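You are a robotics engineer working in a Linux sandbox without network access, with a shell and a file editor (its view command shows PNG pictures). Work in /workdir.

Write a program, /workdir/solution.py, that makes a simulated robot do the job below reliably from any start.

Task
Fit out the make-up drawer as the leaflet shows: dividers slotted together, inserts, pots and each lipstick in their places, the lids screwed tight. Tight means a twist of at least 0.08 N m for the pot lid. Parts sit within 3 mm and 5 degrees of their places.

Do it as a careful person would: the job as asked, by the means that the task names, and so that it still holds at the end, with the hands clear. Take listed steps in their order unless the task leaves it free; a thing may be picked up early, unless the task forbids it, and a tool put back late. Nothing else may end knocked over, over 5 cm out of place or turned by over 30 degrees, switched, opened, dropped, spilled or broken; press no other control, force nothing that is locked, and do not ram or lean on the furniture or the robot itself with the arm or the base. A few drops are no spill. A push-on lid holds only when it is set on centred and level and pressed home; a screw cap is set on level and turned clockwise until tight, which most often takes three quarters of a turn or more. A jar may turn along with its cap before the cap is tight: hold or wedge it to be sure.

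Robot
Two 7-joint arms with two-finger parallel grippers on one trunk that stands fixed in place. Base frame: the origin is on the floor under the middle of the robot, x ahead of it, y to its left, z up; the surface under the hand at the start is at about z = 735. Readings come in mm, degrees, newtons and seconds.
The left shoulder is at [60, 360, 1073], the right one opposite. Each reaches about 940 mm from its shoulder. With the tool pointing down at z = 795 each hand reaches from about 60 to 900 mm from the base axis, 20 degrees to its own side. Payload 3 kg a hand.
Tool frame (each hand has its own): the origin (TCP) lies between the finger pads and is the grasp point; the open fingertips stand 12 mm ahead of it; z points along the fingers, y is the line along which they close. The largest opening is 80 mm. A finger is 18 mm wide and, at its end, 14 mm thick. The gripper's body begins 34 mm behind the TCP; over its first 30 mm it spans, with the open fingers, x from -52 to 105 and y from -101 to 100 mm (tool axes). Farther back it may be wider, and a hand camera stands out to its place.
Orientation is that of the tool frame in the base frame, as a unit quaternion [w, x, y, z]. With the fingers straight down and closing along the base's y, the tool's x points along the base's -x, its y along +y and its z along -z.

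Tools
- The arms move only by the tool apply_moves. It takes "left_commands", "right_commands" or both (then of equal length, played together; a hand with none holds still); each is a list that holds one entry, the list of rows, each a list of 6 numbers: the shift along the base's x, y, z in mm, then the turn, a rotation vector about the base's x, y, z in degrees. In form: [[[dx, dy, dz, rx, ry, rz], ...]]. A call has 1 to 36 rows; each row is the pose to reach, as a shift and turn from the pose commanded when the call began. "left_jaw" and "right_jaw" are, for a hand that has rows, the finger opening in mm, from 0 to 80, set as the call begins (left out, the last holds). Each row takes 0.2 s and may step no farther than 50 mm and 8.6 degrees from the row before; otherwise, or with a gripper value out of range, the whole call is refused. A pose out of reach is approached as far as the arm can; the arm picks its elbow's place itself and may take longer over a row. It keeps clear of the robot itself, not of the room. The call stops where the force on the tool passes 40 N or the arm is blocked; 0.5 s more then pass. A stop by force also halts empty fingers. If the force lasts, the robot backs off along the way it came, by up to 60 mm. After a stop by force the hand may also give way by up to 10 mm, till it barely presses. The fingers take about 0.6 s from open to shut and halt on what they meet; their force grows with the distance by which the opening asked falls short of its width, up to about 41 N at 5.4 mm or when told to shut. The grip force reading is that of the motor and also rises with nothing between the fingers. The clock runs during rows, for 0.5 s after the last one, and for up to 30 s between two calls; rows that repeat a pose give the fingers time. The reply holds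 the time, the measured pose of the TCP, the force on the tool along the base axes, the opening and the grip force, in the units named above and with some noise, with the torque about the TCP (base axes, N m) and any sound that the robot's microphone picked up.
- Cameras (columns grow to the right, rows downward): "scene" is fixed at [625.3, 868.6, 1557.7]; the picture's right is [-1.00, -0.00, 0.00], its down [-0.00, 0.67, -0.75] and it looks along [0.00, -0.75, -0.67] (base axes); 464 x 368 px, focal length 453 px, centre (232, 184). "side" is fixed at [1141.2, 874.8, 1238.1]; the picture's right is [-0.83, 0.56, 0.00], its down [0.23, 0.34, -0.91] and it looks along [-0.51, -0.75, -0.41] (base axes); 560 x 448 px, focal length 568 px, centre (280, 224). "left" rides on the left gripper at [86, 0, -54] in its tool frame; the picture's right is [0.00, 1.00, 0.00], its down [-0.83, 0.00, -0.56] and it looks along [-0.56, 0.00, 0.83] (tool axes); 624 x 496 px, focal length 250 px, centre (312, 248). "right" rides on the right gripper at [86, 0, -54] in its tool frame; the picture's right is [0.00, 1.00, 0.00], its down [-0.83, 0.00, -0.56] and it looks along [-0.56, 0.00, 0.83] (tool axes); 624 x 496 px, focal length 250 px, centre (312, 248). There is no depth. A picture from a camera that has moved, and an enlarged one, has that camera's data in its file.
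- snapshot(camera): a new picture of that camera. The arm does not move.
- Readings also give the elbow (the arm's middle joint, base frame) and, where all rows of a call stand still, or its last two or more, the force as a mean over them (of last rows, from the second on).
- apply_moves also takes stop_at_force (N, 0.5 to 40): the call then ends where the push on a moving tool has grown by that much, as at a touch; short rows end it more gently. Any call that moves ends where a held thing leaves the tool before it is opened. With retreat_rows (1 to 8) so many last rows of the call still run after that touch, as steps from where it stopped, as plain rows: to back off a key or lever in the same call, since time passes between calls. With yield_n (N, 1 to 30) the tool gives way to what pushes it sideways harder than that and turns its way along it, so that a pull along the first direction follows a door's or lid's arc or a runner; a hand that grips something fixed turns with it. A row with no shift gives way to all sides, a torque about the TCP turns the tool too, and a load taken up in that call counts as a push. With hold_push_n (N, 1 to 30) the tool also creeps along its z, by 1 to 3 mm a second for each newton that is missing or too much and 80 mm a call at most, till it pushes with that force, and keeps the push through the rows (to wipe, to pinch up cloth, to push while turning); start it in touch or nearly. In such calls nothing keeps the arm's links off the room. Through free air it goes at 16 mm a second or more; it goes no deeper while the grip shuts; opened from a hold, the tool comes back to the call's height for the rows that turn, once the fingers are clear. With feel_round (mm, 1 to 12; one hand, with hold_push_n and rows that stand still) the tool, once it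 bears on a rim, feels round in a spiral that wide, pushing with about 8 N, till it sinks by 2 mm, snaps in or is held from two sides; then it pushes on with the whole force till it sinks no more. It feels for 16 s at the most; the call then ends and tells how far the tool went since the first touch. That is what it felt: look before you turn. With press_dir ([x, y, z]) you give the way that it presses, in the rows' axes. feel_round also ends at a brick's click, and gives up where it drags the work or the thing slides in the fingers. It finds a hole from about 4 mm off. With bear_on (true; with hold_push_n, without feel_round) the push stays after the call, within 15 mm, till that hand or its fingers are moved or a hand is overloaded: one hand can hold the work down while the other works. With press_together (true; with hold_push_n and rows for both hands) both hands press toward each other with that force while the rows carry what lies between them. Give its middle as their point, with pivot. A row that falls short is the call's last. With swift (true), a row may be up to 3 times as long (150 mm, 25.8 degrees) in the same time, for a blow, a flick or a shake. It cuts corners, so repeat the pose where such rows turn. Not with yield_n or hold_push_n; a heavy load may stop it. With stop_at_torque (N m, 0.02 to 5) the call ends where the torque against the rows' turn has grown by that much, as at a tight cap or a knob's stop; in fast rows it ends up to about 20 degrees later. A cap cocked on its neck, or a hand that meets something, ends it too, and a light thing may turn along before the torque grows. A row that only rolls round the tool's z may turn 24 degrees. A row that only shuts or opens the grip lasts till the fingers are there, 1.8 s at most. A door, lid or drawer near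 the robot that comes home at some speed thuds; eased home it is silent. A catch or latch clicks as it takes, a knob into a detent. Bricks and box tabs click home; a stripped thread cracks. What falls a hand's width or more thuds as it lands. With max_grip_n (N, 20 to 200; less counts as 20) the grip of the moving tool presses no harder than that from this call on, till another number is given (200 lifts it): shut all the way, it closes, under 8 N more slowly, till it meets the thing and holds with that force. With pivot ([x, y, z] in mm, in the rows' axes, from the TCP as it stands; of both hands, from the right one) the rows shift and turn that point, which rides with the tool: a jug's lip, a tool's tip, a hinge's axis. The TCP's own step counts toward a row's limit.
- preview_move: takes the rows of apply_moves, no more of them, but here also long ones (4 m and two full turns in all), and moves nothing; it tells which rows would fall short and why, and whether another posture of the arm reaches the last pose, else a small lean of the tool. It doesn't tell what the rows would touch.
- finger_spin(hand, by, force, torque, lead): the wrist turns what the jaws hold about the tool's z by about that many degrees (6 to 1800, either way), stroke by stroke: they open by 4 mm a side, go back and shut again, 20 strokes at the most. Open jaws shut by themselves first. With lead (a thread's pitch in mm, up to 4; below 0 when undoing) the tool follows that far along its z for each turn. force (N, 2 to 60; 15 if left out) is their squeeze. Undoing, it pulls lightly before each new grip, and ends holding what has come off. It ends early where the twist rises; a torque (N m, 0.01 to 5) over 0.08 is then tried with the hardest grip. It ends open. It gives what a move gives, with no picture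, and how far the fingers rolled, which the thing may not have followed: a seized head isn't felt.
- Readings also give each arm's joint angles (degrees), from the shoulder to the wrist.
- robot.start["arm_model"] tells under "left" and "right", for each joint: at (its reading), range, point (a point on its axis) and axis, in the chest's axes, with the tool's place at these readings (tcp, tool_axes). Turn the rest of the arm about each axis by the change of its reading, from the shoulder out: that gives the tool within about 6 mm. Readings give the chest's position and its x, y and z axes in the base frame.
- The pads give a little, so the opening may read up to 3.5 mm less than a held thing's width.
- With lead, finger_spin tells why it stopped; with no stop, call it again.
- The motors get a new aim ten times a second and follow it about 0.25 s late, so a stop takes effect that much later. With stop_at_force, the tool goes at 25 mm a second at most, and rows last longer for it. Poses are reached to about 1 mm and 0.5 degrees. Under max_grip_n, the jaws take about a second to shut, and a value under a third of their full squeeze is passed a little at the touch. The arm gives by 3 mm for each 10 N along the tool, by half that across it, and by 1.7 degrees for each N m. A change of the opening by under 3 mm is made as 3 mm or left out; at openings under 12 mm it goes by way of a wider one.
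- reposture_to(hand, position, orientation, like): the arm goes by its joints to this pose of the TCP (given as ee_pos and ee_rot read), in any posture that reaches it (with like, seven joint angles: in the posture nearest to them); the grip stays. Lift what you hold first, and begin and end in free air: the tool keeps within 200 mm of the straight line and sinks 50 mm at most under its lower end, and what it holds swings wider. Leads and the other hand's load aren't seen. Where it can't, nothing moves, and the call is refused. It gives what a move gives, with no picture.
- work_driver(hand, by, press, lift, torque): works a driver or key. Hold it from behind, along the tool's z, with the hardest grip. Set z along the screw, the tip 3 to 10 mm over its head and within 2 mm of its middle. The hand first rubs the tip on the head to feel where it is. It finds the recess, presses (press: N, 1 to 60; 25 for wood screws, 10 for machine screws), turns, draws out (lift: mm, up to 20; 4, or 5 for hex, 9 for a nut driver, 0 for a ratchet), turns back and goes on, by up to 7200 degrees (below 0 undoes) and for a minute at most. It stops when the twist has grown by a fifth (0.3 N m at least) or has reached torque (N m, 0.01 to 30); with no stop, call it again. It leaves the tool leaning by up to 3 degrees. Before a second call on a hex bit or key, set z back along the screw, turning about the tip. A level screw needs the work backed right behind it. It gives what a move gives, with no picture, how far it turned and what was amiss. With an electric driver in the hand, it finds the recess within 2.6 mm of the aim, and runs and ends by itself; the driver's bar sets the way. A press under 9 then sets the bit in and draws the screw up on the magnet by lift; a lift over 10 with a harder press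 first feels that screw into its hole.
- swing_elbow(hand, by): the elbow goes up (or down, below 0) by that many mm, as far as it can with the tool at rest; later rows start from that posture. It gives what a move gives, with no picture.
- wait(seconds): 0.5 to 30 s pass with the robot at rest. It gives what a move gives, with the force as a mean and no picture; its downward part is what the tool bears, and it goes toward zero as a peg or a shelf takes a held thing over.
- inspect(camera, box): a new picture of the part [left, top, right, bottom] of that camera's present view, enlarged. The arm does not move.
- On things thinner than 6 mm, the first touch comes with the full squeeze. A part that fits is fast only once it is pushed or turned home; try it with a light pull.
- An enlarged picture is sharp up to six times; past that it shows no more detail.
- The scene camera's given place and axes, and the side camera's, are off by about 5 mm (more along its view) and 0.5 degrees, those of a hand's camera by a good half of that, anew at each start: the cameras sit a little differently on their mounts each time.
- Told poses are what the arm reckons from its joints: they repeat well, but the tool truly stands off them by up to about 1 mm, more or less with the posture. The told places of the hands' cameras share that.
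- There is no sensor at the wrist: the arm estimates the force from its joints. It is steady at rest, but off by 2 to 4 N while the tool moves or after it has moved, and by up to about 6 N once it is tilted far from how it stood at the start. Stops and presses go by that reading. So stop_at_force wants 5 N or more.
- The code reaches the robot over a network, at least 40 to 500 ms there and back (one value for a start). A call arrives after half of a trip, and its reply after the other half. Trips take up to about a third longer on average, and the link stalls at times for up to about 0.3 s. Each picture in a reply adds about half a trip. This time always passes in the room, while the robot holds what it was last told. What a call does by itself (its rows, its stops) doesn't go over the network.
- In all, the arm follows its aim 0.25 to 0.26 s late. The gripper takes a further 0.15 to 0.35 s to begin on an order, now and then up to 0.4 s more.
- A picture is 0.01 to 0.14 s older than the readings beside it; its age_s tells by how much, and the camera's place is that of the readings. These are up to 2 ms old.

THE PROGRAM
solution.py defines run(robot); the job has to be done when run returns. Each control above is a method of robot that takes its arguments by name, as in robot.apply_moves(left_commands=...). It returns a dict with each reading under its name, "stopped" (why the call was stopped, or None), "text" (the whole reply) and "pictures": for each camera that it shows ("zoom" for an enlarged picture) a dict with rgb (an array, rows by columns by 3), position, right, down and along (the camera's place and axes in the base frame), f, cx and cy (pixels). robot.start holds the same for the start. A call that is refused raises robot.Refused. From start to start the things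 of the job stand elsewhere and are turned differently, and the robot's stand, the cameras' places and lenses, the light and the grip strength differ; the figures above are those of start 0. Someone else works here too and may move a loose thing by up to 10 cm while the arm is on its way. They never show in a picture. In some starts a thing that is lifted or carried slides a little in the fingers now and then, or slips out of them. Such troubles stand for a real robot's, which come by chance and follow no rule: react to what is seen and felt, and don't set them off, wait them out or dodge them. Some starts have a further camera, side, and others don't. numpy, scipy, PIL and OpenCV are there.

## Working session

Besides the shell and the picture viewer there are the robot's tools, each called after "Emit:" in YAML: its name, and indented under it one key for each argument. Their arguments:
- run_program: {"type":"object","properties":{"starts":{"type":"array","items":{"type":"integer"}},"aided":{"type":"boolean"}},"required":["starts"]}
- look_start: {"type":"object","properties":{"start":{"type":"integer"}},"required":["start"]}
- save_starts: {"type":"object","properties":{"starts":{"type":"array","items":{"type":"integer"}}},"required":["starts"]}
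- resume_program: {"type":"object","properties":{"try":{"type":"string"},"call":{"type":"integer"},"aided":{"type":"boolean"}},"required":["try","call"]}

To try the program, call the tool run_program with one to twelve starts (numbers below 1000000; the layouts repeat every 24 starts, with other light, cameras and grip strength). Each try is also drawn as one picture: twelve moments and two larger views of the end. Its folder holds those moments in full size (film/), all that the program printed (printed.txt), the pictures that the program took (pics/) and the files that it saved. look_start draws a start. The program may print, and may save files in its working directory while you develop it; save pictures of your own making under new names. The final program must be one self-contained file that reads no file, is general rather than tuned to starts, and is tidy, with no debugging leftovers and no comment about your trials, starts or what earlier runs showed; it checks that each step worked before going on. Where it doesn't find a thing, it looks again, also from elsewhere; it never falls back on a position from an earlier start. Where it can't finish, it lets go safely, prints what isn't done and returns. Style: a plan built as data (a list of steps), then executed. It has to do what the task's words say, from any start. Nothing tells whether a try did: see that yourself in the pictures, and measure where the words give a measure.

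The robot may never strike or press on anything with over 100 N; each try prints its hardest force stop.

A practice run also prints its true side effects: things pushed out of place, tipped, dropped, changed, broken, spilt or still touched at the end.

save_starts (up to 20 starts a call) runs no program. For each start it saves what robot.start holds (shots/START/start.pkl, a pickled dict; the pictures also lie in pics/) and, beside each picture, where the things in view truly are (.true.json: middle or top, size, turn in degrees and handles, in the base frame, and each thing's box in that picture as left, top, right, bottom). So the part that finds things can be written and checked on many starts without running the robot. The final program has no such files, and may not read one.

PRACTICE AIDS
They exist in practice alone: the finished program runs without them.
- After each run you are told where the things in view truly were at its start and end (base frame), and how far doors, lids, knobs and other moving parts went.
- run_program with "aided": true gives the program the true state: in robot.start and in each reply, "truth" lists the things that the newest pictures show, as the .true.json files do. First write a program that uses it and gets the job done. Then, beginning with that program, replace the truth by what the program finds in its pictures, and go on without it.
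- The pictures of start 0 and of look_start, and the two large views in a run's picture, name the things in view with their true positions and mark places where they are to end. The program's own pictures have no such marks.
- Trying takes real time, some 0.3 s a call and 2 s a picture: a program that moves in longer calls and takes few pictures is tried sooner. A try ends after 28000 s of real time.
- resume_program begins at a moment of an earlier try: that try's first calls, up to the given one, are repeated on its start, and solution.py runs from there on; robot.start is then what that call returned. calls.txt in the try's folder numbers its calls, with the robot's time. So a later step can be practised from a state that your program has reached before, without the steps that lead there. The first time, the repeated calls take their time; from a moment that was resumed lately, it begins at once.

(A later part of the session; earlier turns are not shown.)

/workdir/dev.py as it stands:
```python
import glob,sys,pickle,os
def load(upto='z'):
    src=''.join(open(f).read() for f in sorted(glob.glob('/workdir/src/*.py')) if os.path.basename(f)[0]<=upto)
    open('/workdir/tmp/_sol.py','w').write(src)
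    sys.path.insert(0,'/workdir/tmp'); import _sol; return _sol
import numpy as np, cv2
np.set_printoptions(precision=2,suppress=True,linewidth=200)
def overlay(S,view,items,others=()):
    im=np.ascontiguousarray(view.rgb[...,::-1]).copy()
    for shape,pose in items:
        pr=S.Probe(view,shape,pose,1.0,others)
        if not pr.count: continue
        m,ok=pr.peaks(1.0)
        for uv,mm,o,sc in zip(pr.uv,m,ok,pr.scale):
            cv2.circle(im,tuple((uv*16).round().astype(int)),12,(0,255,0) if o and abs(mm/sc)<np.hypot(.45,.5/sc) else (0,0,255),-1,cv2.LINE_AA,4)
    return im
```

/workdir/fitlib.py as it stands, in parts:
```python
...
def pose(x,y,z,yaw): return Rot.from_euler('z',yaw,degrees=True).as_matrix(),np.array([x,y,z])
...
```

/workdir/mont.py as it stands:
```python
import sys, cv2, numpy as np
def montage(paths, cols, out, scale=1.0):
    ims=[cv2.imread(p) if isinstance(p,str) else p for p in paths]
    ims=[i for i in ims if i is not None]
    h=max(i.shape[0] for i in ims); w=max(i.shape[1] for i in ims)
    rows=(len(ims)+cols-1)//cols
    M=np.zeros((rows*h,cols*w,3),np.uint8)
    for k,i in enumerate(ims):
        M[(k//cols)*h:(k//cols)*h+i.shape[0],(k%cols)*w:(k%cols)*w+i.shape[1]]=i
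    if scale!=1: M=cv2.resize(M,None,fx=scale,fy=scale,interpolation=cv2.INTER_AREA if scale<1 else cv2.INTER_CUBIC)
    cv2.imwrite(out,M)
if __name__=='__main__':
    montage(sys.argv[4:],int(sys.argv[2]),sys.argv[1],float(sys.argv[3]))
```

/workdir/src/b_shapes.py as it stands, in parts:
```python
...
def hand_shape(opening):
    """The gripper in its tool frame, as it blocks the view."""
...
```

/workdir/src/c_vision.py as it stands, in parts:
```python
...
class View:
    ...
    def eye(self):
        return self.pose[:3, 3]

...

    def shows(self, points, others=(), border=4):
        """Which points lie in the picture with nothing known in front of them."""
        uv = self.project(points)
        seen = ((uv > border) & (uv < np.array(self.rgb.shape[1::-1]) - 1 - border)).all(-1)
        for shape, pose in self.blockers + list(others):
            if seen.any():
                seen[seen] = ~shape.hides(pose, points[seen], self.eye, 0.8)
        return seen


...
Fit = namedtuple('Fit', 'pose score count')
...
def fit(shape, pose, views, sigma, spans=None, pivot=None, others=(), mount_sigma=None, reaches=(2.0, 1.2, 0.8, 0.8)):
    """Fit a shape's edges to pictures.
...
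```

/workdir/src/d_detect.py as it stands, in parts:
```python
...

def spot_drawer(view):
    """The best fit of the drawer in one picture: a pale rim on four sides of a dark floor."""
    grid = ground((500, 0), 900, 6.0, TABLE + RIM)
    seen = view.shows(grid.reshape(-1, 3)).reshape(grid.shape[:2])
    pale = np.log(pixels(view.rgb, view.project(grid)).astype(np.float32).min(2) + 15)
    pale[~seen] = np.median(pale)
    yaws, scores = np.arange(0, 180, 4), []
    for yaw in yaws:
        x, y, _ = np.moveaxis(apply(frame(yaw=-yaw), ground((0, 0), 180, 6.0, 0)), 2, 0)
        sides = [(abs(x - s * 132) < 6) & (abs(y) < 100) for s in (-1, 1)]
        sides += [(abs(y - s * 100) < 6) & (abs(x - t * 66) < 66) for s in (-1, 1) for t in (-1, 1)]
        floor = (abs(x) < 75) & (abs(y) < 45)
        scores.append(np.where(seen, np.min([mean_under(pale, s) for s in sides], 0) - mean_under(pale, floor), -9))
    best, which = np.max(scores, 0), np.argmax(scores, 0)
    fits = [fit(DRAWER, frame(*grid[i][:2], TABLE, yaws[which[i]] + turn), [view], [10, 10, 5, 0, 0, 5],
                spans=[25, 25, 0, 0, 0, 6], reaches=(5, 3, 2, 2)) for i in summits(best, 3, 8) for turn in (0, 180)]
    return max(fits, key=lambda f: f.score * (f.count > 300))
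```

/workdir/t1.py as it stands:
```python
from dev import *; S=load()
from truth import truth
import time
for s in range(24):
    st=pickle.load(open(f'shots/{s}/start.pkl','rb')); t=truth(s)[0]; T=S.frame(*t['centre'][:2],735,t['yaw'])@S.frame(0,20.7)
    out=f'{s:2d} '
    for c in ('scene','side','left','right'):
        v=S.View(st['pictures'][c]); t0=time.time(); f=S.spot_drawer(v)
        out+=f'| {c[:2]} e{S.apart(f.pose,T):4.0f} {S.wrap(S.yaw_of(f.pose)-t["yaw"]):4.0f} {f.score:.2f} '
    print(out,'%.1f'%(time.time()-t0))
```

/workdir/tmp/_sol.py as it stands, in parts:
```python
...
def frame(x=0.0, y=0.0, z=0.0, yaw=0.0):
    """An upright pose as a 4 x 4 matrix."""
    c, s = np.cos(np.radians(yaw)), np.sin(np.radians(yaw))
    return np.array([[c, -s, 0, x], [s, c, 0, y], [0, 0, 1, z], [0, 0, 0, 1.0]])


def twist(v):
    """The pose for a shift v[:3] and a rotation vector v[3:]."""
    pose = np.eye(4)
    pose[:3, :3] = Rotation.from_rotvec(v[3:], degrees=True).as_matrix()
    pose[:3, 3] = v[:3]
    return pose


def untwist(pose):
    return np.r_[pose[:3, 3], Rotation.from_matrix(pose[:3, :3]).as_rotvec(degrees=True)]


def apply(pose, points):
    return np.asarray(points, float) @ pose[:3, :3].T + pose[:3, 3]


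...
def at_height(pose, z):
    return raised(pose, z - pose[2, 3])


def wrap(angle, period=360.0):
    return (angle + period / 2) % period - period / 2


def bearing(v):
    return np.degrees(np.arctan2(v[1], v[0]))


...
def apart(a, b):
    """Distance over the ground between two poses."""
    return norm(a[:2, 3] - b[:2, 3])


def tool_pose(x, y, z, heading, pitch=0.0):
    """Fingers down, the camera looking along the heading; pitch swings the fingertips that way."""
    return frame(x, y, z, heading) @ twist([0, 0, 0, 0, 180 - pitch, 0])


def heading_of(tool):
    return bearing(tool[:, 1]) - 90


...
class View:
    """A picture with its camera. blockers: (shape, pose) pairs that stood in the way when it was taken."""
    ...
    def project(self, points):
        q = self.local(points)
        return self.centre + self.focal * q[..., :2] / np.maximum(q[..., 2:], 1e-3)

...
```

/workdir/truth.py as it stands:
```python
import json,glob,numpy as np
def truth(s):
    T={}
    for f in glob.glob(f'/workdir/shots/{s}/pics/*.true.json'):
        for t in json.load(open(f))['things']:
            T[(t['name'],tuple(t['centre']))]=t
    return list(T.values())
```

View /workdir/tmp/a.png

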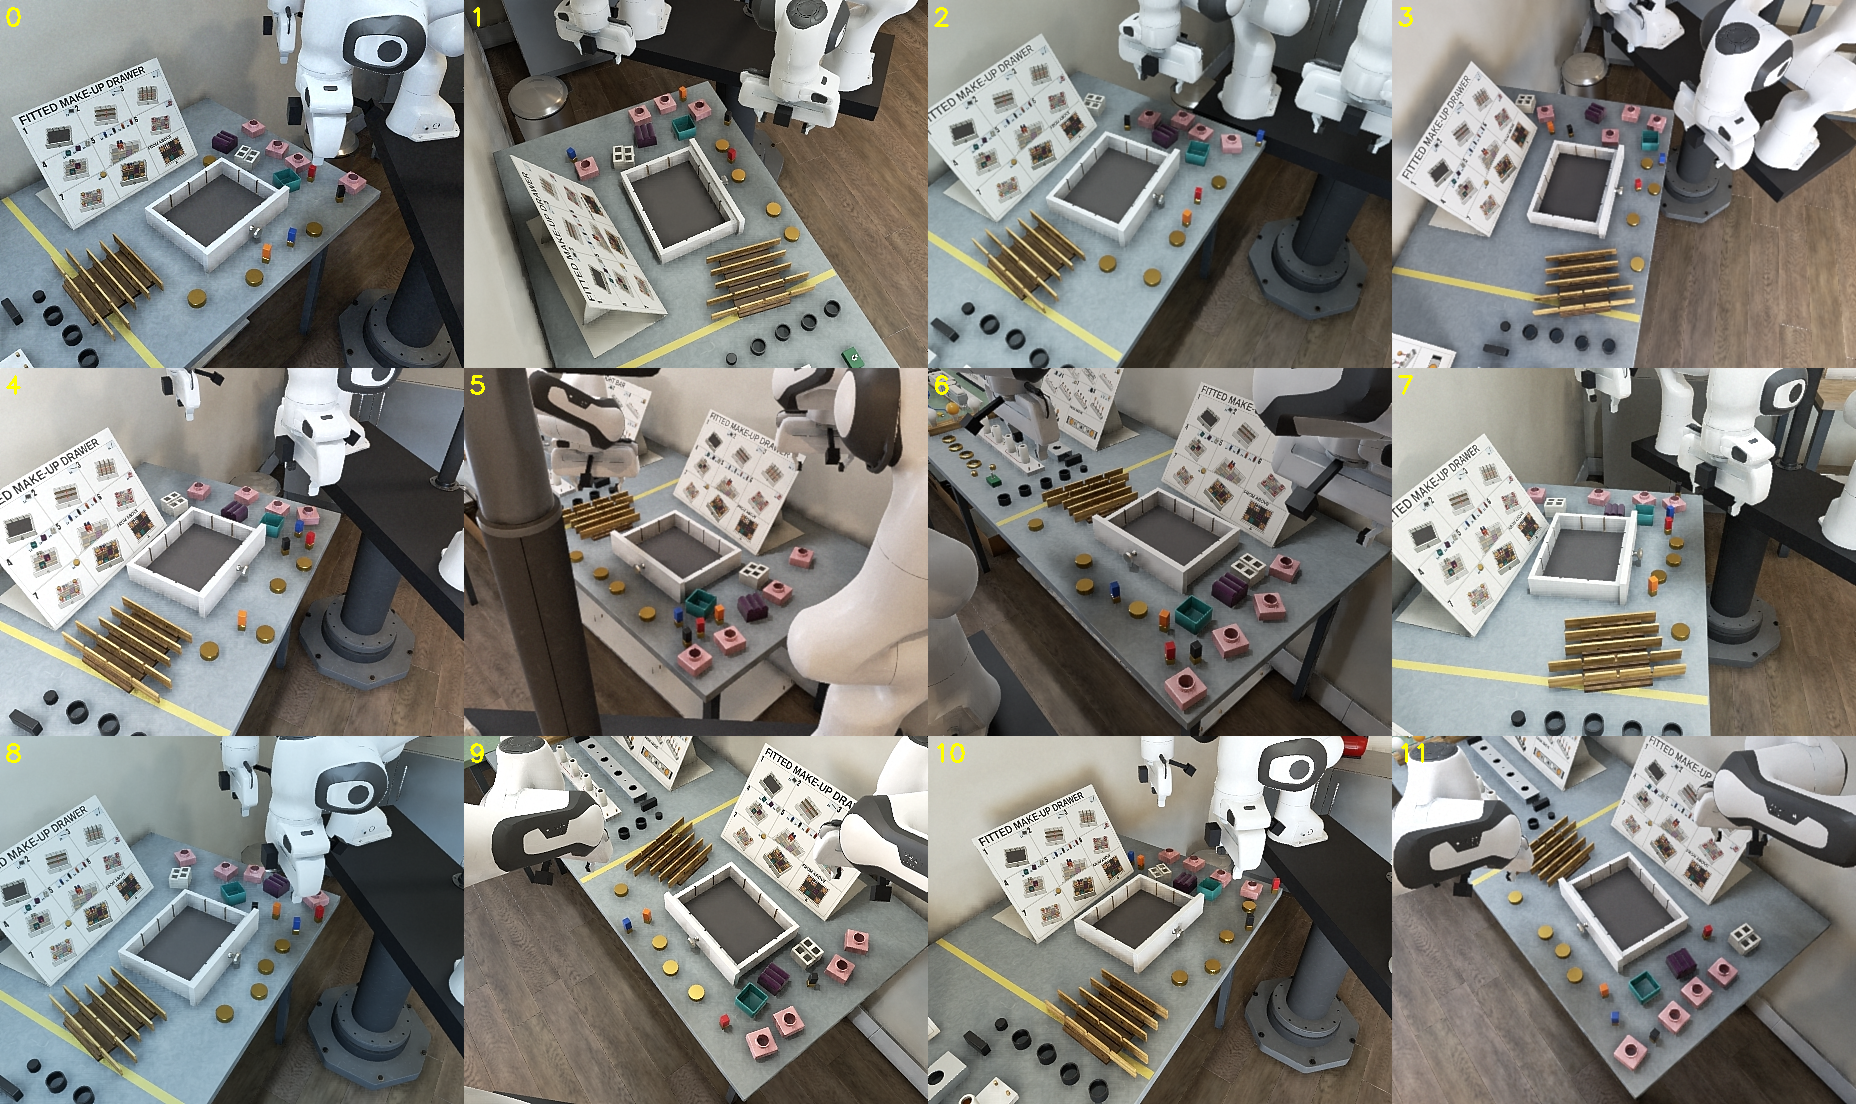

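View /workdir/tmp/b.png

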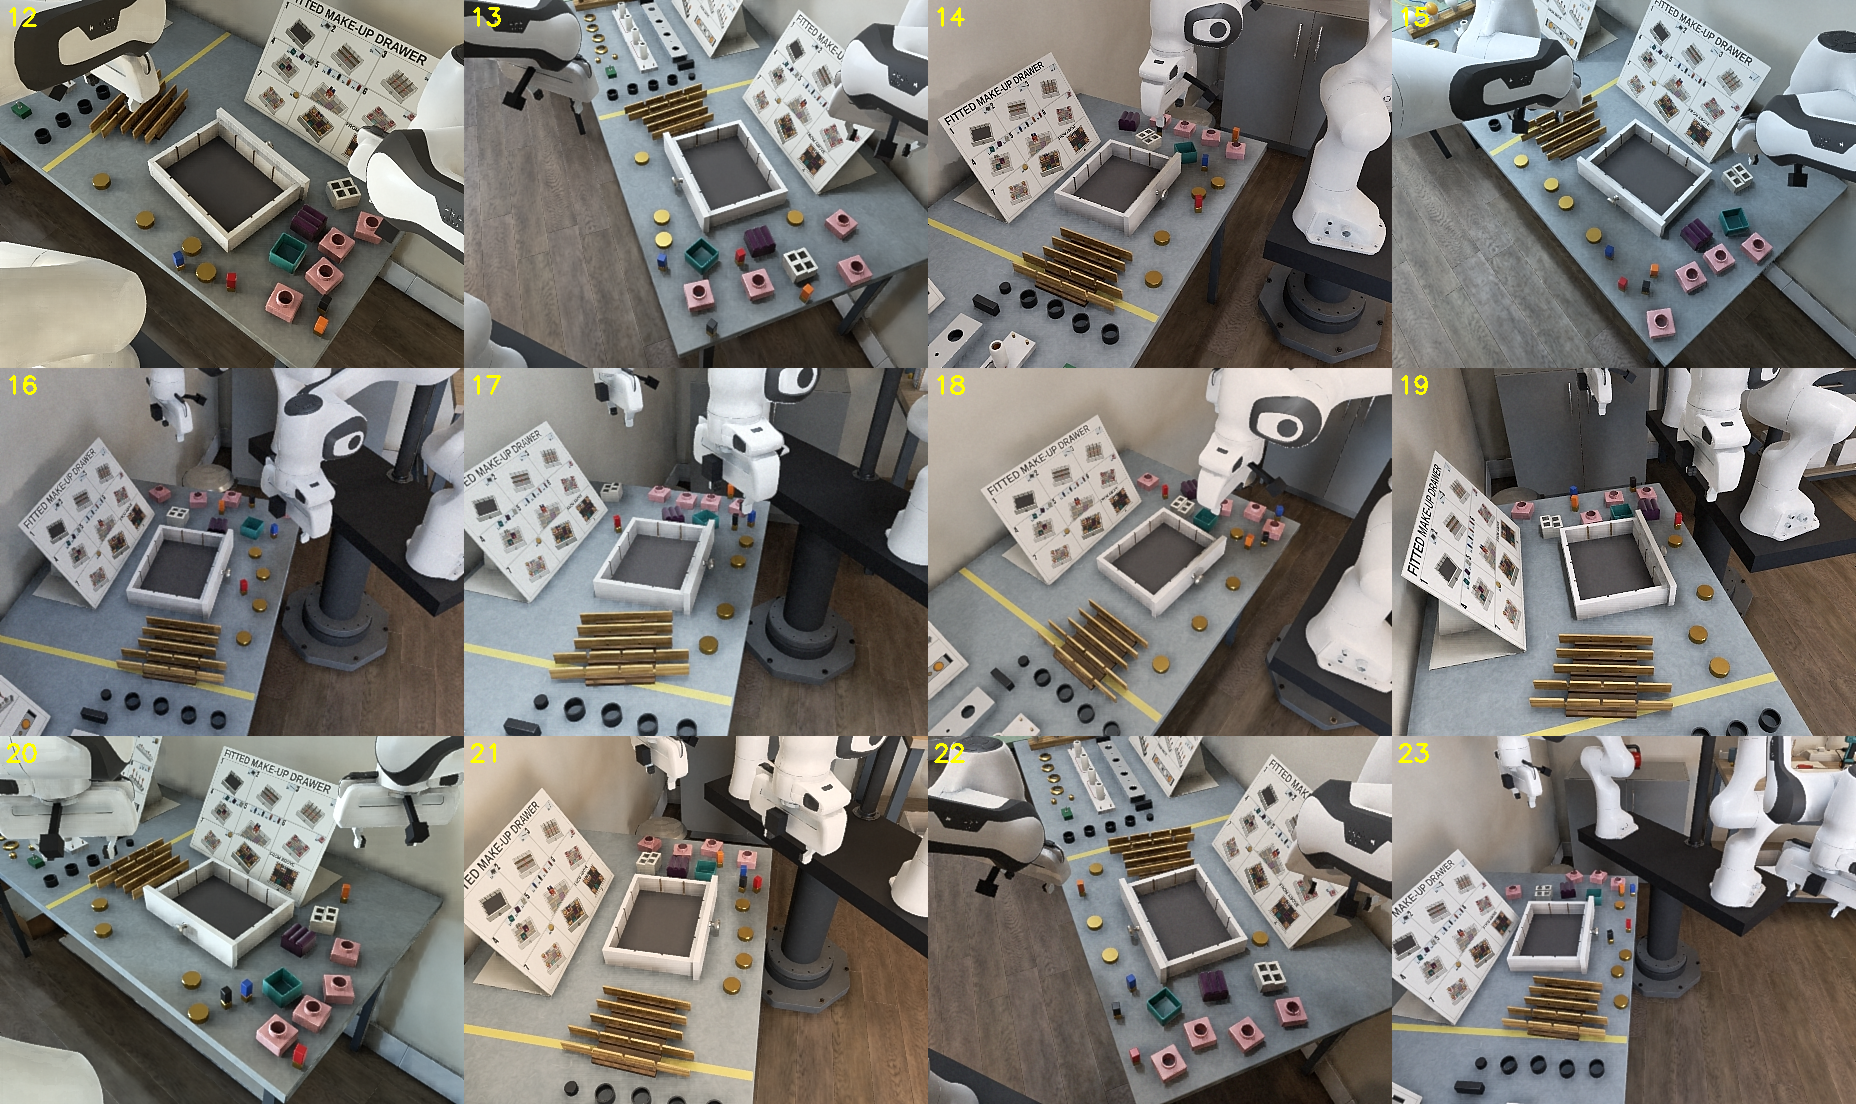

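```bash
cd /workdir && python3 - <<'E'
import re
s=open('src/d_detect.py').read()
i=s.index('def spot_drawer')
s=s[:i]+'''def spot_drawer(view):
    """The best fit of the drawer in one picture, tried wherever a pale rim encloses a dark patch of the right size."""
    pale = cv2.morphologyEx(cv2.GaussianBlur(view.rgb.min(2), (0, 0), 0.7), cv2.MORPH_CLOSE, np.ones((3, 3)))
    guesses = []
    for level in range(40, 220, 12):
        dark = cv2.morphologyEx((pale < level).astype(np.uint8), cv2.MORPH_OPEN, np.ones((5, 5)))
        for contour in cv2.findContours(dark, cv2.RETR_LIST, cv2.CHAIN_APPROX_NONE)[0]:
            if len(contour) > 80:
                patch = view.meets(contour[:, 0], TABLE + RIM)[:, :2].astype(np.float32)
                (x, y), (a, b), angle = cv2.minAreaRect(patch)
                guess = frame(x, y, TABLE, angle + 90 * (b > a))
                if 170 < max(a, b) < 280 and 110 < min(a, b) < 215 and cv2.contourArea(patch) > 0.75 * a * b:
                    guesses.append((a * b, guess))
    fits, tried = [Fit(np.eye(4), 0.0, 0)], []
    for _, guess in sorted(guesses, key=lambda g: -g[0]):
        if all(apart(guess, other) > 15 for other in tried):
            tried.append(guess)
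            fits += [fit(DRAWER, guess @ frame(yaw=turn), [view], [10, 10, 5, 0, 0, 5], spans=[36, 36, 0, 0, 0, 6],
                         reaches=(5, 3, 2, 2)) for turn in (0, 180)]
    return max(fits, key=lambda f: f.score * (f.count > 300))
'''
open('src/d_detect.py','w').write(s)
s=open('src/c_vision.py').read()
s=s.replace('''    def shows(self''','''    def meets(self, uv, z):
        """Where the rays through some pixels meet a level plane."""
        rays = np.c_[(uv - self.centre) / self.focal, np.ones(len(uv))] @ self.pose[:3, :3].T
        return self.eye + rays * (z - self.eye[2]) / np.minimum(rays[:, 2:], -1e-3)

    def shows(self''')
open('src/c_vision.py','w').write(s)
E
python3 t1.py
```

```text
 0 | sc e   6   -0 0.88 | si e  12    0 0.90 | le e   3    0 0.77 | ri e   8   -0 0.55  0.4
 1 | sc e   7    0 0.91 | si e   6   -0 0.84 | le e   1    0 0.89 | ri e   1    0 0.76  0.1
 2 | sc e   1    1 0.82 | si e   7    0 0.77 | le e 220   74 0.32 | ri e   3    0 0.90  0.1
 3 | sc e  12    1 0.79 | si e   3   -0 0.71 | le e   2    0 0.76 | ri e 696  135 0.00  0.1
 4 | sc e   6   -1 0.84 | si e  20    1 0.66 | le e   2   -1 0.78 | ri e   3   -0 0.86  0.2
 5 | sc e   1   -0 0.83 | si e   7    1 0.81 | le e   2    0 0.90 | ri e   4 -180 0.79  0.1
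 6 | sc e  12   -0 0.75 | si e  11    0 0.88 | le e 792   84 0.00 | ri e   5    0 0.92  0.2
 7 | sc e   4    0 0.86 | si e   9    1 0.79 | le e 707  134 0.00 | ri e 707  134 0.00  0.0
 8 | sc e  13    0 0.84 | si e  10    1 0.70 | le e   1   -0 0.68 | ri e 687  135 0.00  0.1
 9 | sc e   1    1 0.83 | si e   5    0 0.78 | le e   0    1 0.68 | ri e   3    0 0.70  0.2
10 | sc e   5   -0 0.89 | si e   6   -0 0.84 | le e   3    0 0.86 | ri e   2    0 0.83  0.1
11 | sc e   8    0 0.83 | si e   9    0 0.92 | le e   4    1 0.82 | ri e   3    1 0.71  0.1
12 | sc e   8    0 0.84 | si e   6    0 0.84 | le e   2   -0 0.56 | ri e 695  -80 0.00  0.0
13 | sc e   8    0 0.88 | si e   5    0 0.83 | le e 743  135 0.00 | ri e   2 -180 0.83  0.1
14 | sc e  10   -0 0.80 | si e   5   -0 0.86 | le e   3    0 0.84 | ri e 760   90 0.00  0.0
15 | sc e  13    0 0.83 | si e   8    0 0.81 | le e   4    0 0.74 | ri e   0   -0 0.87  0.1
16 | sc e  11   -1 0.82 | si e  10   -0 0.77 | le e   7   -0 0.84 | ri e   4   -1 0.73  0.1
17 | sc e   6    0 0.83 | si e 688  134 0.00 | le e   2   -0 0.73 | ri e   3    0 0.85  0.1
18 | sc e   4   -0 0.77 | si e   2   -0 0.67 | le e   5   -0 0.87 | ri e 692   95 0.00  0.0
19 | sc e  13   -0 0.88 | si e  12   -0 0.77 | le e   3   -1 0.75 | ri e 704   90 0.00  0.0
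20 | sc e   4   -1 0.92 | si e   2   -0 0.88 | le e 710  137 0.00 | ri e   3   -0 0.64  0.1
21 | sc e   8   -0 0.86 | si e 686  135 0.00 | le e 686  135 0.00 | ri e 686  135 0.00  0.0
22 | sc e   9   -0 0.86 | si e   2    0 0.94 | le e 696  135 0.00 | ri e   2   -0 0.90  0.1
23 | sc e   9   -0 0.87 | si e 700  132 0.00 | le e   5    0 0.86 | ri e   3   -0 0.84  0.1
```

```bash
cd /workdir && python3 - <<'E'
import pickle,json
for s in (0,2,12,19):
    st=pickle.load(open(f'shots/{s}/start.pkl','rb'))
    if s==0: print(st.keys()); print(json.dumps(st['arm_model'])[:1500])
    print(s,st['chest position'],st['left_ee_pos'],st['right_ee_pos'],st['left_ee_rot'],{c:(round(p['f']),p['rgb'].shape) for c,p in st['pictures'].items()})
from truth import truth
for s in range(24):
    T=truth(s); d=T[0]; L=[t for t in T if t['name']=='long divider']
    print(s,d['centre'][:2],d['yaw'],[(t['centre'][:2],t['yaw']) for t in L][:1],end=' | ' if s%2==0 else '\n')
E
sed -n 1,12p runs/012_start0/printed.txt | cut -c1-600
```

```text
dict_keys(['stopped', 'text', 'time', 'left_ee_pos', 'left_ee_rot', 'left_wrist_force', 'left_moment', 'left_gripper_width', 'left_grip_force', 'left_joint angles', 'left_elbow', 'right_ee_pos', 'right_ee_rot', 'right_wrist_force', 'right_moment', 'right_gripper_width', 'right_grip_force', 'right_joint angles', 'right_elbow', 'chest position', 'chest axes', 'pictures', 'arm_model'])
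{"left": {"at": [10.56, -17.67, 8.72, 135.39, 3.03, 62.13, 17.51], "range": [[-164.0, 164.0], [-99.0, 99.0], [-164.0, 164.0], [6.0, 174.0], [-164.0, 164.0], [-33.0, 179.0], [-209.0, 119.0]], "point": [[60.0, 360.0, 0.0], [60.0, 360.0, 0.0], [-34.3, 377.6, 301.1], [39.8, 351.0, 325.8], [399.0, 233.4, 219.1], [399.0, 233.4, 219.1], [482.9, 206.9, 112.1]], "axis": [[0.0, 0.0, -1.0], [0.1833, 0.9831, 0.0], [0.2984, -0.0557, -0.9528], [0.3232, 0.9452, 0.046], [-0.8432, 0.2656, 0.4675], [0.3, 0.9539, -0.0008], [0.0002, 0.0007, 1.0]], "slides": [false, false, false, false, false, false, false], "tcp": [482.9, 206.9, 12.1], "tool_axes": [[-1.0, -0.0008, 0.0002], [-0.0008, 1.0, -0.0007], [-0.0002, -0.0007, -1.0]]}, "right": {"at": [8.32, -14.29, 6.59, 137.09, 1.97, 57.06, 13.73], "range": [[-164.0, 164.0], [-99.0, 99.0], [-164.0, 164.0], [6.0, 174.0], [-164.0, 164.0], [-33.0, 179.0], [-209.0, 119.0]], "point": [[60.0, -360.0, 0.0], [60.0, -360.0, 0.0], [-17.2, -371.3, 306.2], [60.1, -350.4, 326.5], [416.3, -261.0, 187.2], [416.3, -261.0, 187.2], [501.9, -240.2, 80.3]], "axis": [[0.0, 0.0, 1.0], [-0.1447, 0.9895, 0.0], [-0.2442, -0.0357, 0.9691], [-0.2538, 0.9668, -0.0283], [0.816, 0.1983, -0.5429], [-0.2358, 0.9718, 0.0005], [0.0009, 0.0008, -1.0]], "slides": [false, false, false, false, false, false, false], "tcp": [502.0, -240.1, -19.7], "tool_axes": [[-1.0, 0.0016, -0.0009], [0.0016, 1.0, 0.0008], [0.0009, 0.0008, -1.0]]}}
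0 [-0.1, -0.1, 1072.9] [482.9, 207.0, 1085.1] [501.9, -240.0, 1053.3] [0.0, 0.0, 1.0, 0.0] {'scene': (453, (368, 464, 3)), 'right': (250, (496, 624, 3)), 'left': (250, (496, 624, 3)), 'side': (568, (448, 560, 3))}
2 [-0.1, -0.1, 1073.0] [484.2, -30.6, 1088.7] [408.9, -461.8, 1002.4] [0.0, 0.0, 1.0, 0.0] {'scene': (438, (368, 464, 3)), 'right': (250, (496, 624, 3)), 'left': (250, (496, 624, 3)), 'side': (615, (448, 560, 3))}
12 [0.1, 0.1, 1072.9] [349.8, 544.2, 1099.0] [479.8, 73.2, 1035.3] [0.0, 0.0, 1.0, 0.0] {'scene': (482, (368, 464, 3)), 'right': (250, (496, 624, 3)), 'left': (250, (496, 624, 3)), 'side': (615, (448, 560, 3))}
19 [-0.0, -0.1, 1072.9] [382.1, 541.7, 1035.4] [483.1, 46.3, 1009.4] [0.0, -0.001, 1.0, 0.0] {'scene': (390, (368, 464, 3)), 'right': (250, (496, 624, 3)), 'left': (250, (496, 624, 3)), 'side': (550, (448, 560, 3))}
0 [658.0, 58.0] -132.0 [([947.0, 310.0], -47.0)] | 1 [691.0, 53.0] -134.0 [([896.0, 332.0], -53.0)]
2 [559.0, -492.0] -176.0 [([901.0, -555.0], -100.0)] | 3 [671.0, 132.0] -135.0 [([852.0, 446.0], -27.0)]
4 [668.0, 105.0] -139.0 [([931.0, 347.0], -52.0)] | 5 [671.0, -9.0] -135.0 [([915.0, 269.0], -54.0)]
6 [622.0, 460.0] -84.0 [([613.0, 801.0], -7.0)] | 7 [692.0, 17.0] -134.0 [([858.0, 346.0], -31.0)]
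8 [671.0, 62.0] -135.0 [([944.0, 258.0], -57.0)] | 9 [657.0, 39.0] -135.0 [([909.0, 283.0], -32.0)]
10 [687.0, 43.0] -139.0 [([864.0, 377.0], -50.0)] | 11 [687.0, 112.0] -141.0 [([911.0, 383.0], -34.0)]
12 [543.0, 454.0] 80.0 [([567.0, 836.0], 11.0)] | 13 [713.0, 164.0] -135.0 [([925.0, 429.0], -40.0)]
14 [564.0, 485.0] -90.0 [([508.0, 848.0], 2.0)] | 15 [689.0, 32.0] -128.0 [([902.0, 310.0], -52.0)]
16 [704.0, 47.0] -133.0 [([893.0, 328.0], -40.0)] | 17 [670.0, 76.0] -134.0 [([900.0, 326.0], -30.0)]
18 [535.0, 414.0] -95.0 [([516.0, 789.0], -3.0)] | 19 [526.0, 443.0] -90.0 [([645.0, 798.0], -16.0)]
20 [688.0, 121.0] -137.0 [([923.0, 358.0], -45.0)] | 21 [670.0, 59.0] -135.0 [([937.0, 313.0], -48.0)]
22 [671.0, 132.0] -135.0 [([941.0, 325.0], -53.0)] | 23 [674.0, 134.0] -132.0 [([872.0, 412.0], -49.0)]
{'stopped': None, 'every row is in reach': ''} | every row is in reach
{'stopped': None, 'every row is in reach': ''} | every row is in reach
{'stopped': None, 'left hand would fall short': 'row 3 (row 3: joint 2, 7 at its end (1 is at the shoulder); short by 1.0 mm and 6.0 degrees; another posture of the arm reaches the last pose)'} | left hand would fall short: row 3 (row 3: joint 2, 7 at its end (1 is at the shoulder); short by 1.0 mm and 6.0 degrees; another posture of the arm reaches the last pose)
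{'stopped': None, 'left hand would fall short': 'row 3 (row 3: joint 2, 7 at its end (1 is at the shoulder); short by 0.0 mm and 16.0 degrees; another posture of the arm reaches the last pose)'} | left hand would fall short: row 3 (row 3: joint 2, 7 at its end (1 is at the shoulder); short by 0.0 mm and 16.0 degrees; another posture of the arm reaches the last pose)
{'stopped': None, 'left hand would fall short': 'row 1 (row 1: the arm would meet the other arm; short by 89.0 mm and 0.0 degrees; no clear posture reaches the last pose from here)'} | left hand would fall short: row 1 (row 1: the arm would meet the other arm; short by 89.0 mm and 0.0 degrees; no clear posture reaches the last pose from here)
{'stopped': None, 'every row is in reach': ''} | every row is in reach
{'stopped': None, 'left hand would fall short': 'row 10, 11, 12 (row 10: the arm is stretched; short by 6.0 mm and 0.0 degrees; no clear posture reaches the last pose from here; it does with the tool turned by [0.0, -30.0, 0.0] degrees about the base axes)'} | left hand would fall short: row 10, 11, 12 (row 10: the arm is stretched; short by 6.0 mm and 0.0 degrees; no clear posture reaches the last pose from here; it does with the tool turned by [0.0, -30.0, 0.0] degrees about the base axes)
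[850.3, 206.8, 921.3] None time: 3.6
left_ee_pos: [850.3, 206.8, 921.3]
left_ee_rot: [0.0, 0.0, 1.0, 0.001]
left_wrist_force: [-0.8, -1.5, -0.4]
left_moment: [0.23, -0.09, -0.06]
```

```bash
cd /workdir && cat > src/e_arm.py <<'E'


# ---------------------------------------------------------------- one arm

class Trouble(Exception):
    """Something went wrong that a fresh attempt may mend."""


class Arm:
    """An arm with its gripper and camera. pose, width and force are its newest readings."""

    def __init__(self, robot, side):
        self.robot, self.side = robot, side
        self.sign = 1 if side == 'left' else -1
        model = robot.start['arm_model'][side]
        self.shoulder = np.add(robot.start['chest position'], model['point'][1])
        self.roll_range = model['range'][6]
        self.note(robot.start)
        self.lens = View(robot.snapshot(camera=side)['pictures'][side])
        self.camera = inv(self.pose) @ self.lens.told
        self.mount = np.eye(4)
        self.calibrated = False

    def note(self, reply):
        w, x, y, z = reply[self.side + '_ee_rot']
        self.pose = np.eye(4)
        self.pose[:3, :3], self.pose[:3, 3] = Rotation.from_quat([x, y, z, w]).as_matrix(), reply[self.side + '_ee_pos']
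        self.width = reply[self.side + '_gripper_width']
        self.force = np.array(reply[self.side + '_wrist_force'])
        self.moment = np.array(reply[self.side + '_moment'])
        return reply['stopped']

    def posture(self, tool):
        """The wrist's distance from the shoulder, the arm's azimuth and the last joint's angle for a tool pose."""
        axis = tool[:3, 2]
        flange = tool[:3, 3] - 207 * axis - self.shoulder
        outward = flange - (flange @ axis) * axis
        middle = np.mean(self.roll_range)
        roll = middle + wrap(self.sign * (heading_of(tool) - bearing(flange)) - middle)
        return norm(flange - 88 * outward / norm(outward)), bearing(flange), roll

    def strain(self, tool):
        """Zero for an easy pose, rising toward the arm's limits, infinite beyond them."""
        stretch, _, roll = self.posture(tool)
        spare = min(roll - self.roll_range[0], self.roll_range[1] - roll)
        if not 230 < stretch < 708 or spare < 12 or norm(tool[:2, 3]) < 230:
            return np.inf
        return max(0, stretch - 660) / 20 + max(0, 290 - stretch) / 20 + max(0, 45 - spare) / 10

    def line(self, a, b, step=45.0, turn=8.0):
        """Poses from a straight to b, eased at both ends, turning the way that the last joint can."""
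        (_, azimuth_a, roll_a), (_, azimuth_b, roll_b) = self.posture(a), self.posture(b)
        swing = azimuth_b - azimuth_a + self.sign * (roll_b - roll_a)
        rest = untwist(inv(frame(yaw=swing) @ a) @ b) * [0, 0, 0, 1, 1, 1]
        shift = b[:3, 3] - a[:3, 3]
        count = int(max(norm(shift) / step, (abs(swing) + norm(rest)) / turn) + 0.5) + 1
        poses = []
        for t in np.r_[(np.arange(count) + 0.5) / count, 1]:
            poses.append(frame(yaw=t * swing) @ a @ twist(t * rest))
            poses[-1][:3, 3] = a[:3, 3] + t * shift
        return poses

    def commands(self, poses):
        rows, last = [], np.zeros(3)
        for pose in poses:
            turn = untwist(pose @ inv(self.pose))[3:]
            last = min(turn, turn * (1 - 360 / max(norm(turn), 1e-6)), key=lambda t: norm(t - last))
            rows.append(np.r_[pose[:3, 3] - self.pose[:3, 3], last].round(3).tolist())
        return {self.side + '_commands': [rows]}

    def reaches(self, waypoints):
        poses = [p for a, b in zip([self.pose] + waypoints, waypoints) for p in self.line(a, b, 2000, 120)]
        return 'every row is in reach' in self.robot.preview_move(**self.commands(poses[:36]))

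    def play(self, poses, jaw=None, **options):
        """Run through the poses, a row each. Tells why it was stopped, if it was."""
        if jaw is not None:
            options[self.side + '_jaw'] = float(jaw)
        return self.note(self.robot.apply_moves(**self.commands(poses), **options))

    def go(self, target, step=45.0, jaw=None):
        """Move through free air."""
        poses = self.line(self.pose, target, step) + [target]
        for part in np.array_split(poses, len(poses) // 21 + 1):
            if self.play(part, jaw):
                raise Trouble(f'the {self.side} arm was stopped on its way')
        if norm(self.pose[:3, 3] - target[:3, 3]) > 4 or norm(untwist(self.pose @ inv(target))[3:]) > 2:
            raise Trouble(f'the {self.side} arm fell short')

    def feel(self, target, force=6.0, step=4.0):
        """Move slowly until something is touched. Tells whether it was."""
        poses = self.line(self.pose, target, max(step, norm(target[:3, 3] - self.pose[:3, 3]) / 30), 2.0)
        return bool(self.play(poses, stop_at_force=force))

    def jaws(self, opening):
        self.play([self.pose] * 5, opening)
        return self.width

    def look(self, points=None):
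        """A picture from the hand, enlarged on the points if there are any."""
        size = np.array(self.lens.rgb.shape[1::-1])
        low, high = np.zeros(2), size
        if points is not None:
            uv = self.lens.project(apply(self.lens.told @ inv(self.pose @ self.camera @ self.mount), points))
            low, high = np.clip([uv.min(0), uv.max(0)], 0, size)
            half = size * np.clip(((high - low + 12) / size).max(), 1 / 6, 1) / 2
            middle = np.clip((low + high) / 2, half, size - half)
            low, high = middle - half, middle + half
        if (high - low)[0] < 0.9 * size[0]:
            box = np.rint(np.r_[low, high]).astype(int).tolist()
            picture = self.robot.inspect(camera=self.side, box=box)['pictures']['zoom']
        else:
            picture = self.robot.snapshot(camera=self.side)['pictures'][self.side]
        view = View(picture, self.mount)
        self.pose = view.told @ inv(self.camera)
        view.blockers.append((hand_shape(self.width), self.pose))
        return view

    def aimed(self, target, height, heading, pitch):
        """The tool pose at a height from which the camera looks at a point."""
        tool = tool_pose(0, 0, height, heading, pitch)
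        camera = tool @ self.camera
        hit = camera[:3, 3] + camera[:3, 2] * (target[2] - camera[2, 3]) / camera[2, 2]
        return frame(*(target[:2] - hit[:2])) @ tool
E
cat > mk.py <<'E'
#!/usr/bin/env python3
"""build solution.py: src (+ optional dev tail)"""
import sys,glob
src=''.join(open(f).read() for f in sorted(glob.glob('/workdir/src/*.py')))
for t in sys.argv[1:]: src+='\n\n'+open(t).read()
open('/workdir/solution.py','w').write(src); compile(src,'solution.py','exec'); print(len(src.splitlines()),'lines')
E
cat > x_survey.py <<'E'
import pickle
def run(robot):
    arms=[Arm(robot,s) for s in ('left','right')]
    D=spot_drawer(View(robot.start['pictures']['scene'])).pose
    aims=[apply(D,[280*np.cos(a),230*np.sin(a),0]) for a in np.radians(np.arange(0,360,45))]
    out=[]
    def park(a):
        a.go(at_height(a.pose,max(a.pose[2,3],1060)))
        a.go(tool_pose(346,525*a.sign,1100,0))
    for a in arms: a.go(at_height(a.pose,max(a.pose[2,3],1060)))
    park(arms[1])
    for a in arms:
        mine=[p for p in aims if min(arms,key=lambda b:norm(b.shoulder-p)) is a]
        todo=[(p,0) for p in mine]+[(D[:3,3],t) for t in (-60,60)]
        for p,turn in todo:
            az=bearing(p-a.shoulder)
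            c=[a.aimed(p,1050,az+turn*k,pitch) for k in (1,.5,0) for pitch in (-12,0,12,24)]
            c=[t for t in c if a.strain(t)<2.5]
            if not c: print('skip',a.side,p.round()); continue
            if not a.reaches([c[0]]): print('preview no',a.side,c[0][:3,3].round(),np.round(a.posture(c[0]))); continue
            a.go(c[0]); v=a.look()
            out.append(dict(side=a.side,rgb=v.rgb,told=v.told,f=v.focal,centre=v.centre,tool=a.pose,width=a.width))
        park(a)
    print(len(out),'views')
    pickle.dump(out,open('survey.pkl','wb'))
E
python3 mk.py x_survey.py
```

```text
627 lines
```

Emit:
run_program:
  starts: [0,2,12]

```text
start 0: the program ran to its end; ended at 50 s after 46 calls; force stops 0; side effects: none; picture: runs/013_start0/film.png
truly, at the start (base frame, mm): make-up drawer middle [658.0, 58.0, 769.0], turned -132.0 degrees; long divider middle [947.0, 310.0, 759.0], turned -47.0 degrees; long divider middle [922.0, 286.0, 759.0], turned -47.0 degrees; short divider middle [896.0, 263.0, 759.0], turned -47.0 degrees; short divider middle [870.0, 239.0, 759.0], turned -47.0 degrees; short divider middle [844.0, 215.0, 759.0], turned -47.0 degrees; lipstick stand middle [587.0, -165.0, 755.0], turned -116.0 degrees; ring pad middle [653.0, -245.0, 755.0], turned 143.0 degrees; pin caddy middle [482.0, -65.0, 754.0], turned 116.0 degrees; red lipstick middle [410.0, -90.0, 760.0], turned 60.0 degrees; orange lipstick middle [551.0, 196.0, 760.0], turned 70.0 degrees; black lipstick middle [346.0, -8.0, 760.0], turned -85.0 degrees; blue lipstick middle [489.0, 146.0, 760.0], turned -112.0 degrees; square pot middle [302.0, -64.0, 753.0], turned 133.0 degrees; square pot middle [442.0, -151.0, 753.0], turned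 -148.0 degrees; square pot middle [496.0, -216.0, 753.0], turned 152.0 degrees
truly, at the end (base frame, mm): make-up drawer middle [658.0, 58.0, 769.0], turned -132.0 degrees; long divider middle [947.0, 310.0, 759.0], turned -47.0 degrees; long divider middle [922.0, 286.0, 759.0], turned -47.0 degrees; short divider middle [896.0, 263.0, 759.0], turned -47.0 degrees; short divider middle [870.0, 239.0, 759.0], turned -47.0 degrees; short divider middle [844.0, 215.0, 759.0], turned -47.0 degrees; lipstick stand middle [587.0, -165.0, 755.0], turned -116.0 degrees; ring pad middle [653.0, -245.0, 755.0], turned 143.0 degrees; pin caddy middle [482.0, -65.0, 754.0], turned 116.0 degrees; red lipstick middle [410.0, -90.0, 760.0], turned 60.0 degrees; orange lipstick middle [551.0, 196.0, 760.0], turned 70.0 degrees; black lipstick middle [346.0, -8.0, 760.0], turned -85.0 degrees; blue lipstick middle [489.0, 146.0, 760.0], turned -112.0 degrees; square pot middle [302.0, -64.0, 753.0], turned 133.0 degrees; square pot middle [442.0, -151.0, 753.0], turned -148.0 degrees; square pot middle [496.0, -216.0, 753.0], turned 152.0 degrees
12 views

start 2: the program ran to its end; ended at 52 s after 45 calls; force stops 0; side effects: none; picture: runs/013_start2/film.png
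truly, at the start (base frame, mm): make-up drawer middle [559.0, -492.0, 769.0], turned -176.0 degrees; long divider middle [901.0, -555.0, 759.0], turned -100.0 degrees; long divider middle [867.0, -549.0, 759.0], turned -100.0 degrees; short divider middle [832.0, -543.0, 759.0], turned -100.0 degrees; short divider middle [798.0, -536.0, 759.0], turned -100.0 degrees; short divider middle [763.0, -530.0, 759.0], turned -100.0 degrees; lipstick stand middle [324.0, -757.0, 755.0], turned 103.0 degrees; ring pad middle [329.0, -494.0, 755.0], turned 82.0 degrees; pin caddy middle [345.0, -379.0, 754.0], turned -167.0 degrees; red lipstick middle [486.0, -302.0, 760.0], turned -73.0 degrees; orange lipstick middle [564.0, -292.0, 760.0], turned 84.0 degrees; black lipstick middle [344.0, -616.0, 760.0], turned 115.0 degrees; blue lipstick middle [204.0, -254.0, 760.0], turned -83.0 degrees; square pot middle [255.0, -318.0, 753.0], turned 122.0 degrees; square pot middle [264.0, -411.0, 753.0], turned 174.0 degrees; square pot middle [236.0, -486.0, 753.0], turned 179.0 degrees
truly, at the end (base frame, mm): make-up drawer middle [559.0, -492.0, 769.0], turned -176.0 degrees; long divider middle [901.0, -555.0, 759.0], turned -100.0 degrees; long divider middle [867.0, -549.0, 759.0], turned -100.0 degrees; short divider middle [832.0, -543.0, 759.0], turned -100.0 degrees; short divider middle [798.0, -536.0, 759.0], turned -100.0 degrees; short divider middle [763.0, -530.0, 759.0], turned -100.0 degrees; lipstick stand middle [324.0, -757.0, 755.0], turned 103.0 degrees; ring pad middle [329.0, -494.0, 755.0], turned 82.0 degrees; pin caddy middle [345.0, -379.0, 754.0], turned -167.0 degrees; red lipstick middle [486.0, -302.0, 760.0], turned -73.0 degrees; orange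 lipstick middle [564.0, -292.0, 760.0], turned 84.0 degrees; black lipstick middle [344.0, -616.0, 760.0], turned 115.0 degrees; blue lipstick middle [204.0, -254.0, 760.0], turned -83.0 degrees; square pot middle [255.0, -318.0, 753.0], turned 122.0 degrees; square pot middle [264.0, -411.0, 753.0], turned 174.0 degrees; square pot middle [236.0, -486.0, 753.0], turned 179.0 degrees
preview no left [ 341. -385. 1050.] [696. -71.  41.]
11 views

start 12: the program ran to its end; ended at 50 s after 45 calls; force stops 0; side effects: none; picture: runs/013_start12/film.png
truly, at the start (base frame, mm): make-up drawer middle [543.0, 454.0, 769.0], turned 80.0 degrees; long divider middle [567.0, 836.0, 759.0], turned 11.0 degrees; long divider middle [574.0, 801.0, 759.0], turned 11.0 degrees; short divider middle [580.0, 767.0, 759.0], turned 11.0 degrees; short divider middle [587.0, 733.0, 759.0], turned 11.0 degrees; short divider middle [594.0, 698.0, 759.0], turned 11.0 degrees; lipstick stand middle [665.0, 230.0, 755.0], turned 143.0 degrees; ring pad middle [552.0, 246.0, 755.0], turned -90.0 degrees; pin caddy middle [463.0, 238.0, 754.0], turned -85.0 degrees; red lipstick middle [337.0, 285.0, 760.0], turned -148.0 degrees; orange lipstick middle [371.0, 103.0, 760.0], turned -83.0 degrees; black lipstick middle [412.0, 120.0, 760.0], turned -177.0 degrees; blue lipstick middle [308.0, 396.0, 760.0], turned -113.0 degrees; square pot middle [373.0, 184.0, 753.0], turned -80.0 degrees; square pot middle [468.0, 154.0, 753.0], turned -99.0 degrees; square pot middle [544.0, 172.0, 753.0], turned -92.0 degrees
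truly, at the end (base frame, mm): make-up drawer middle [543.0, 454.0, 769.0], turned 80.0 degrees; long divider middle [567.0, 836.0, 759.0], turned 11.0 degrees; long divider middle [574.0, 801.0, 759.0], turned 11.0 degrees; short divider middle [580.0, 767.0, 759.0], turned 11.0 degrees; short divider middle [587.0, 733.0, 759.0], turned 11.0 degrees; short divider middle [594.0, 698.0, 759.0], turned 11.0 degrees; lipstick stand middle [665.0, 230.0, 755.0], turned 143.0 degrees; ring pad middle [552.0, 246.0, 755.0], turned -90.0 degrees; pin caddy middle [463.0, 238.0, 754.0], turned -85.0 degrees; red lipstick middle [337.0, 285.0, 760.0], turned -148.0 degrees; orange lipstick middle [371.0, 103.0, 760.0], turned -83.0 degrees; black lipstick middle [412.0, 120.0, 760.0], turned -177.0 degrees; blue lipstick middle [308.0, 396.0, 760.0], turned -113.0 degrees; square pot middle [373.0, 184.0, 753.0], turned -80.0 degrees; square pot middle [468.0, 154.0, 753.0], turned -99.0 degrees; square pot middle [544.0, 172.0, 753.0], turned -92.0 degrees
preview no left [ -95.  263. 1050.] [ 275. -148. -180.]
11 views
```

```bash
cd /workdir && python3 -c "
import pickle
from mont import montage
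V=pickle.load(open('runs/013_start0/survey.pkl','rb'))
montage([v['rgb'][...,::-1] for v in V],4,'tmp/a.png',0.8)
"
```

```text
(no output)
```

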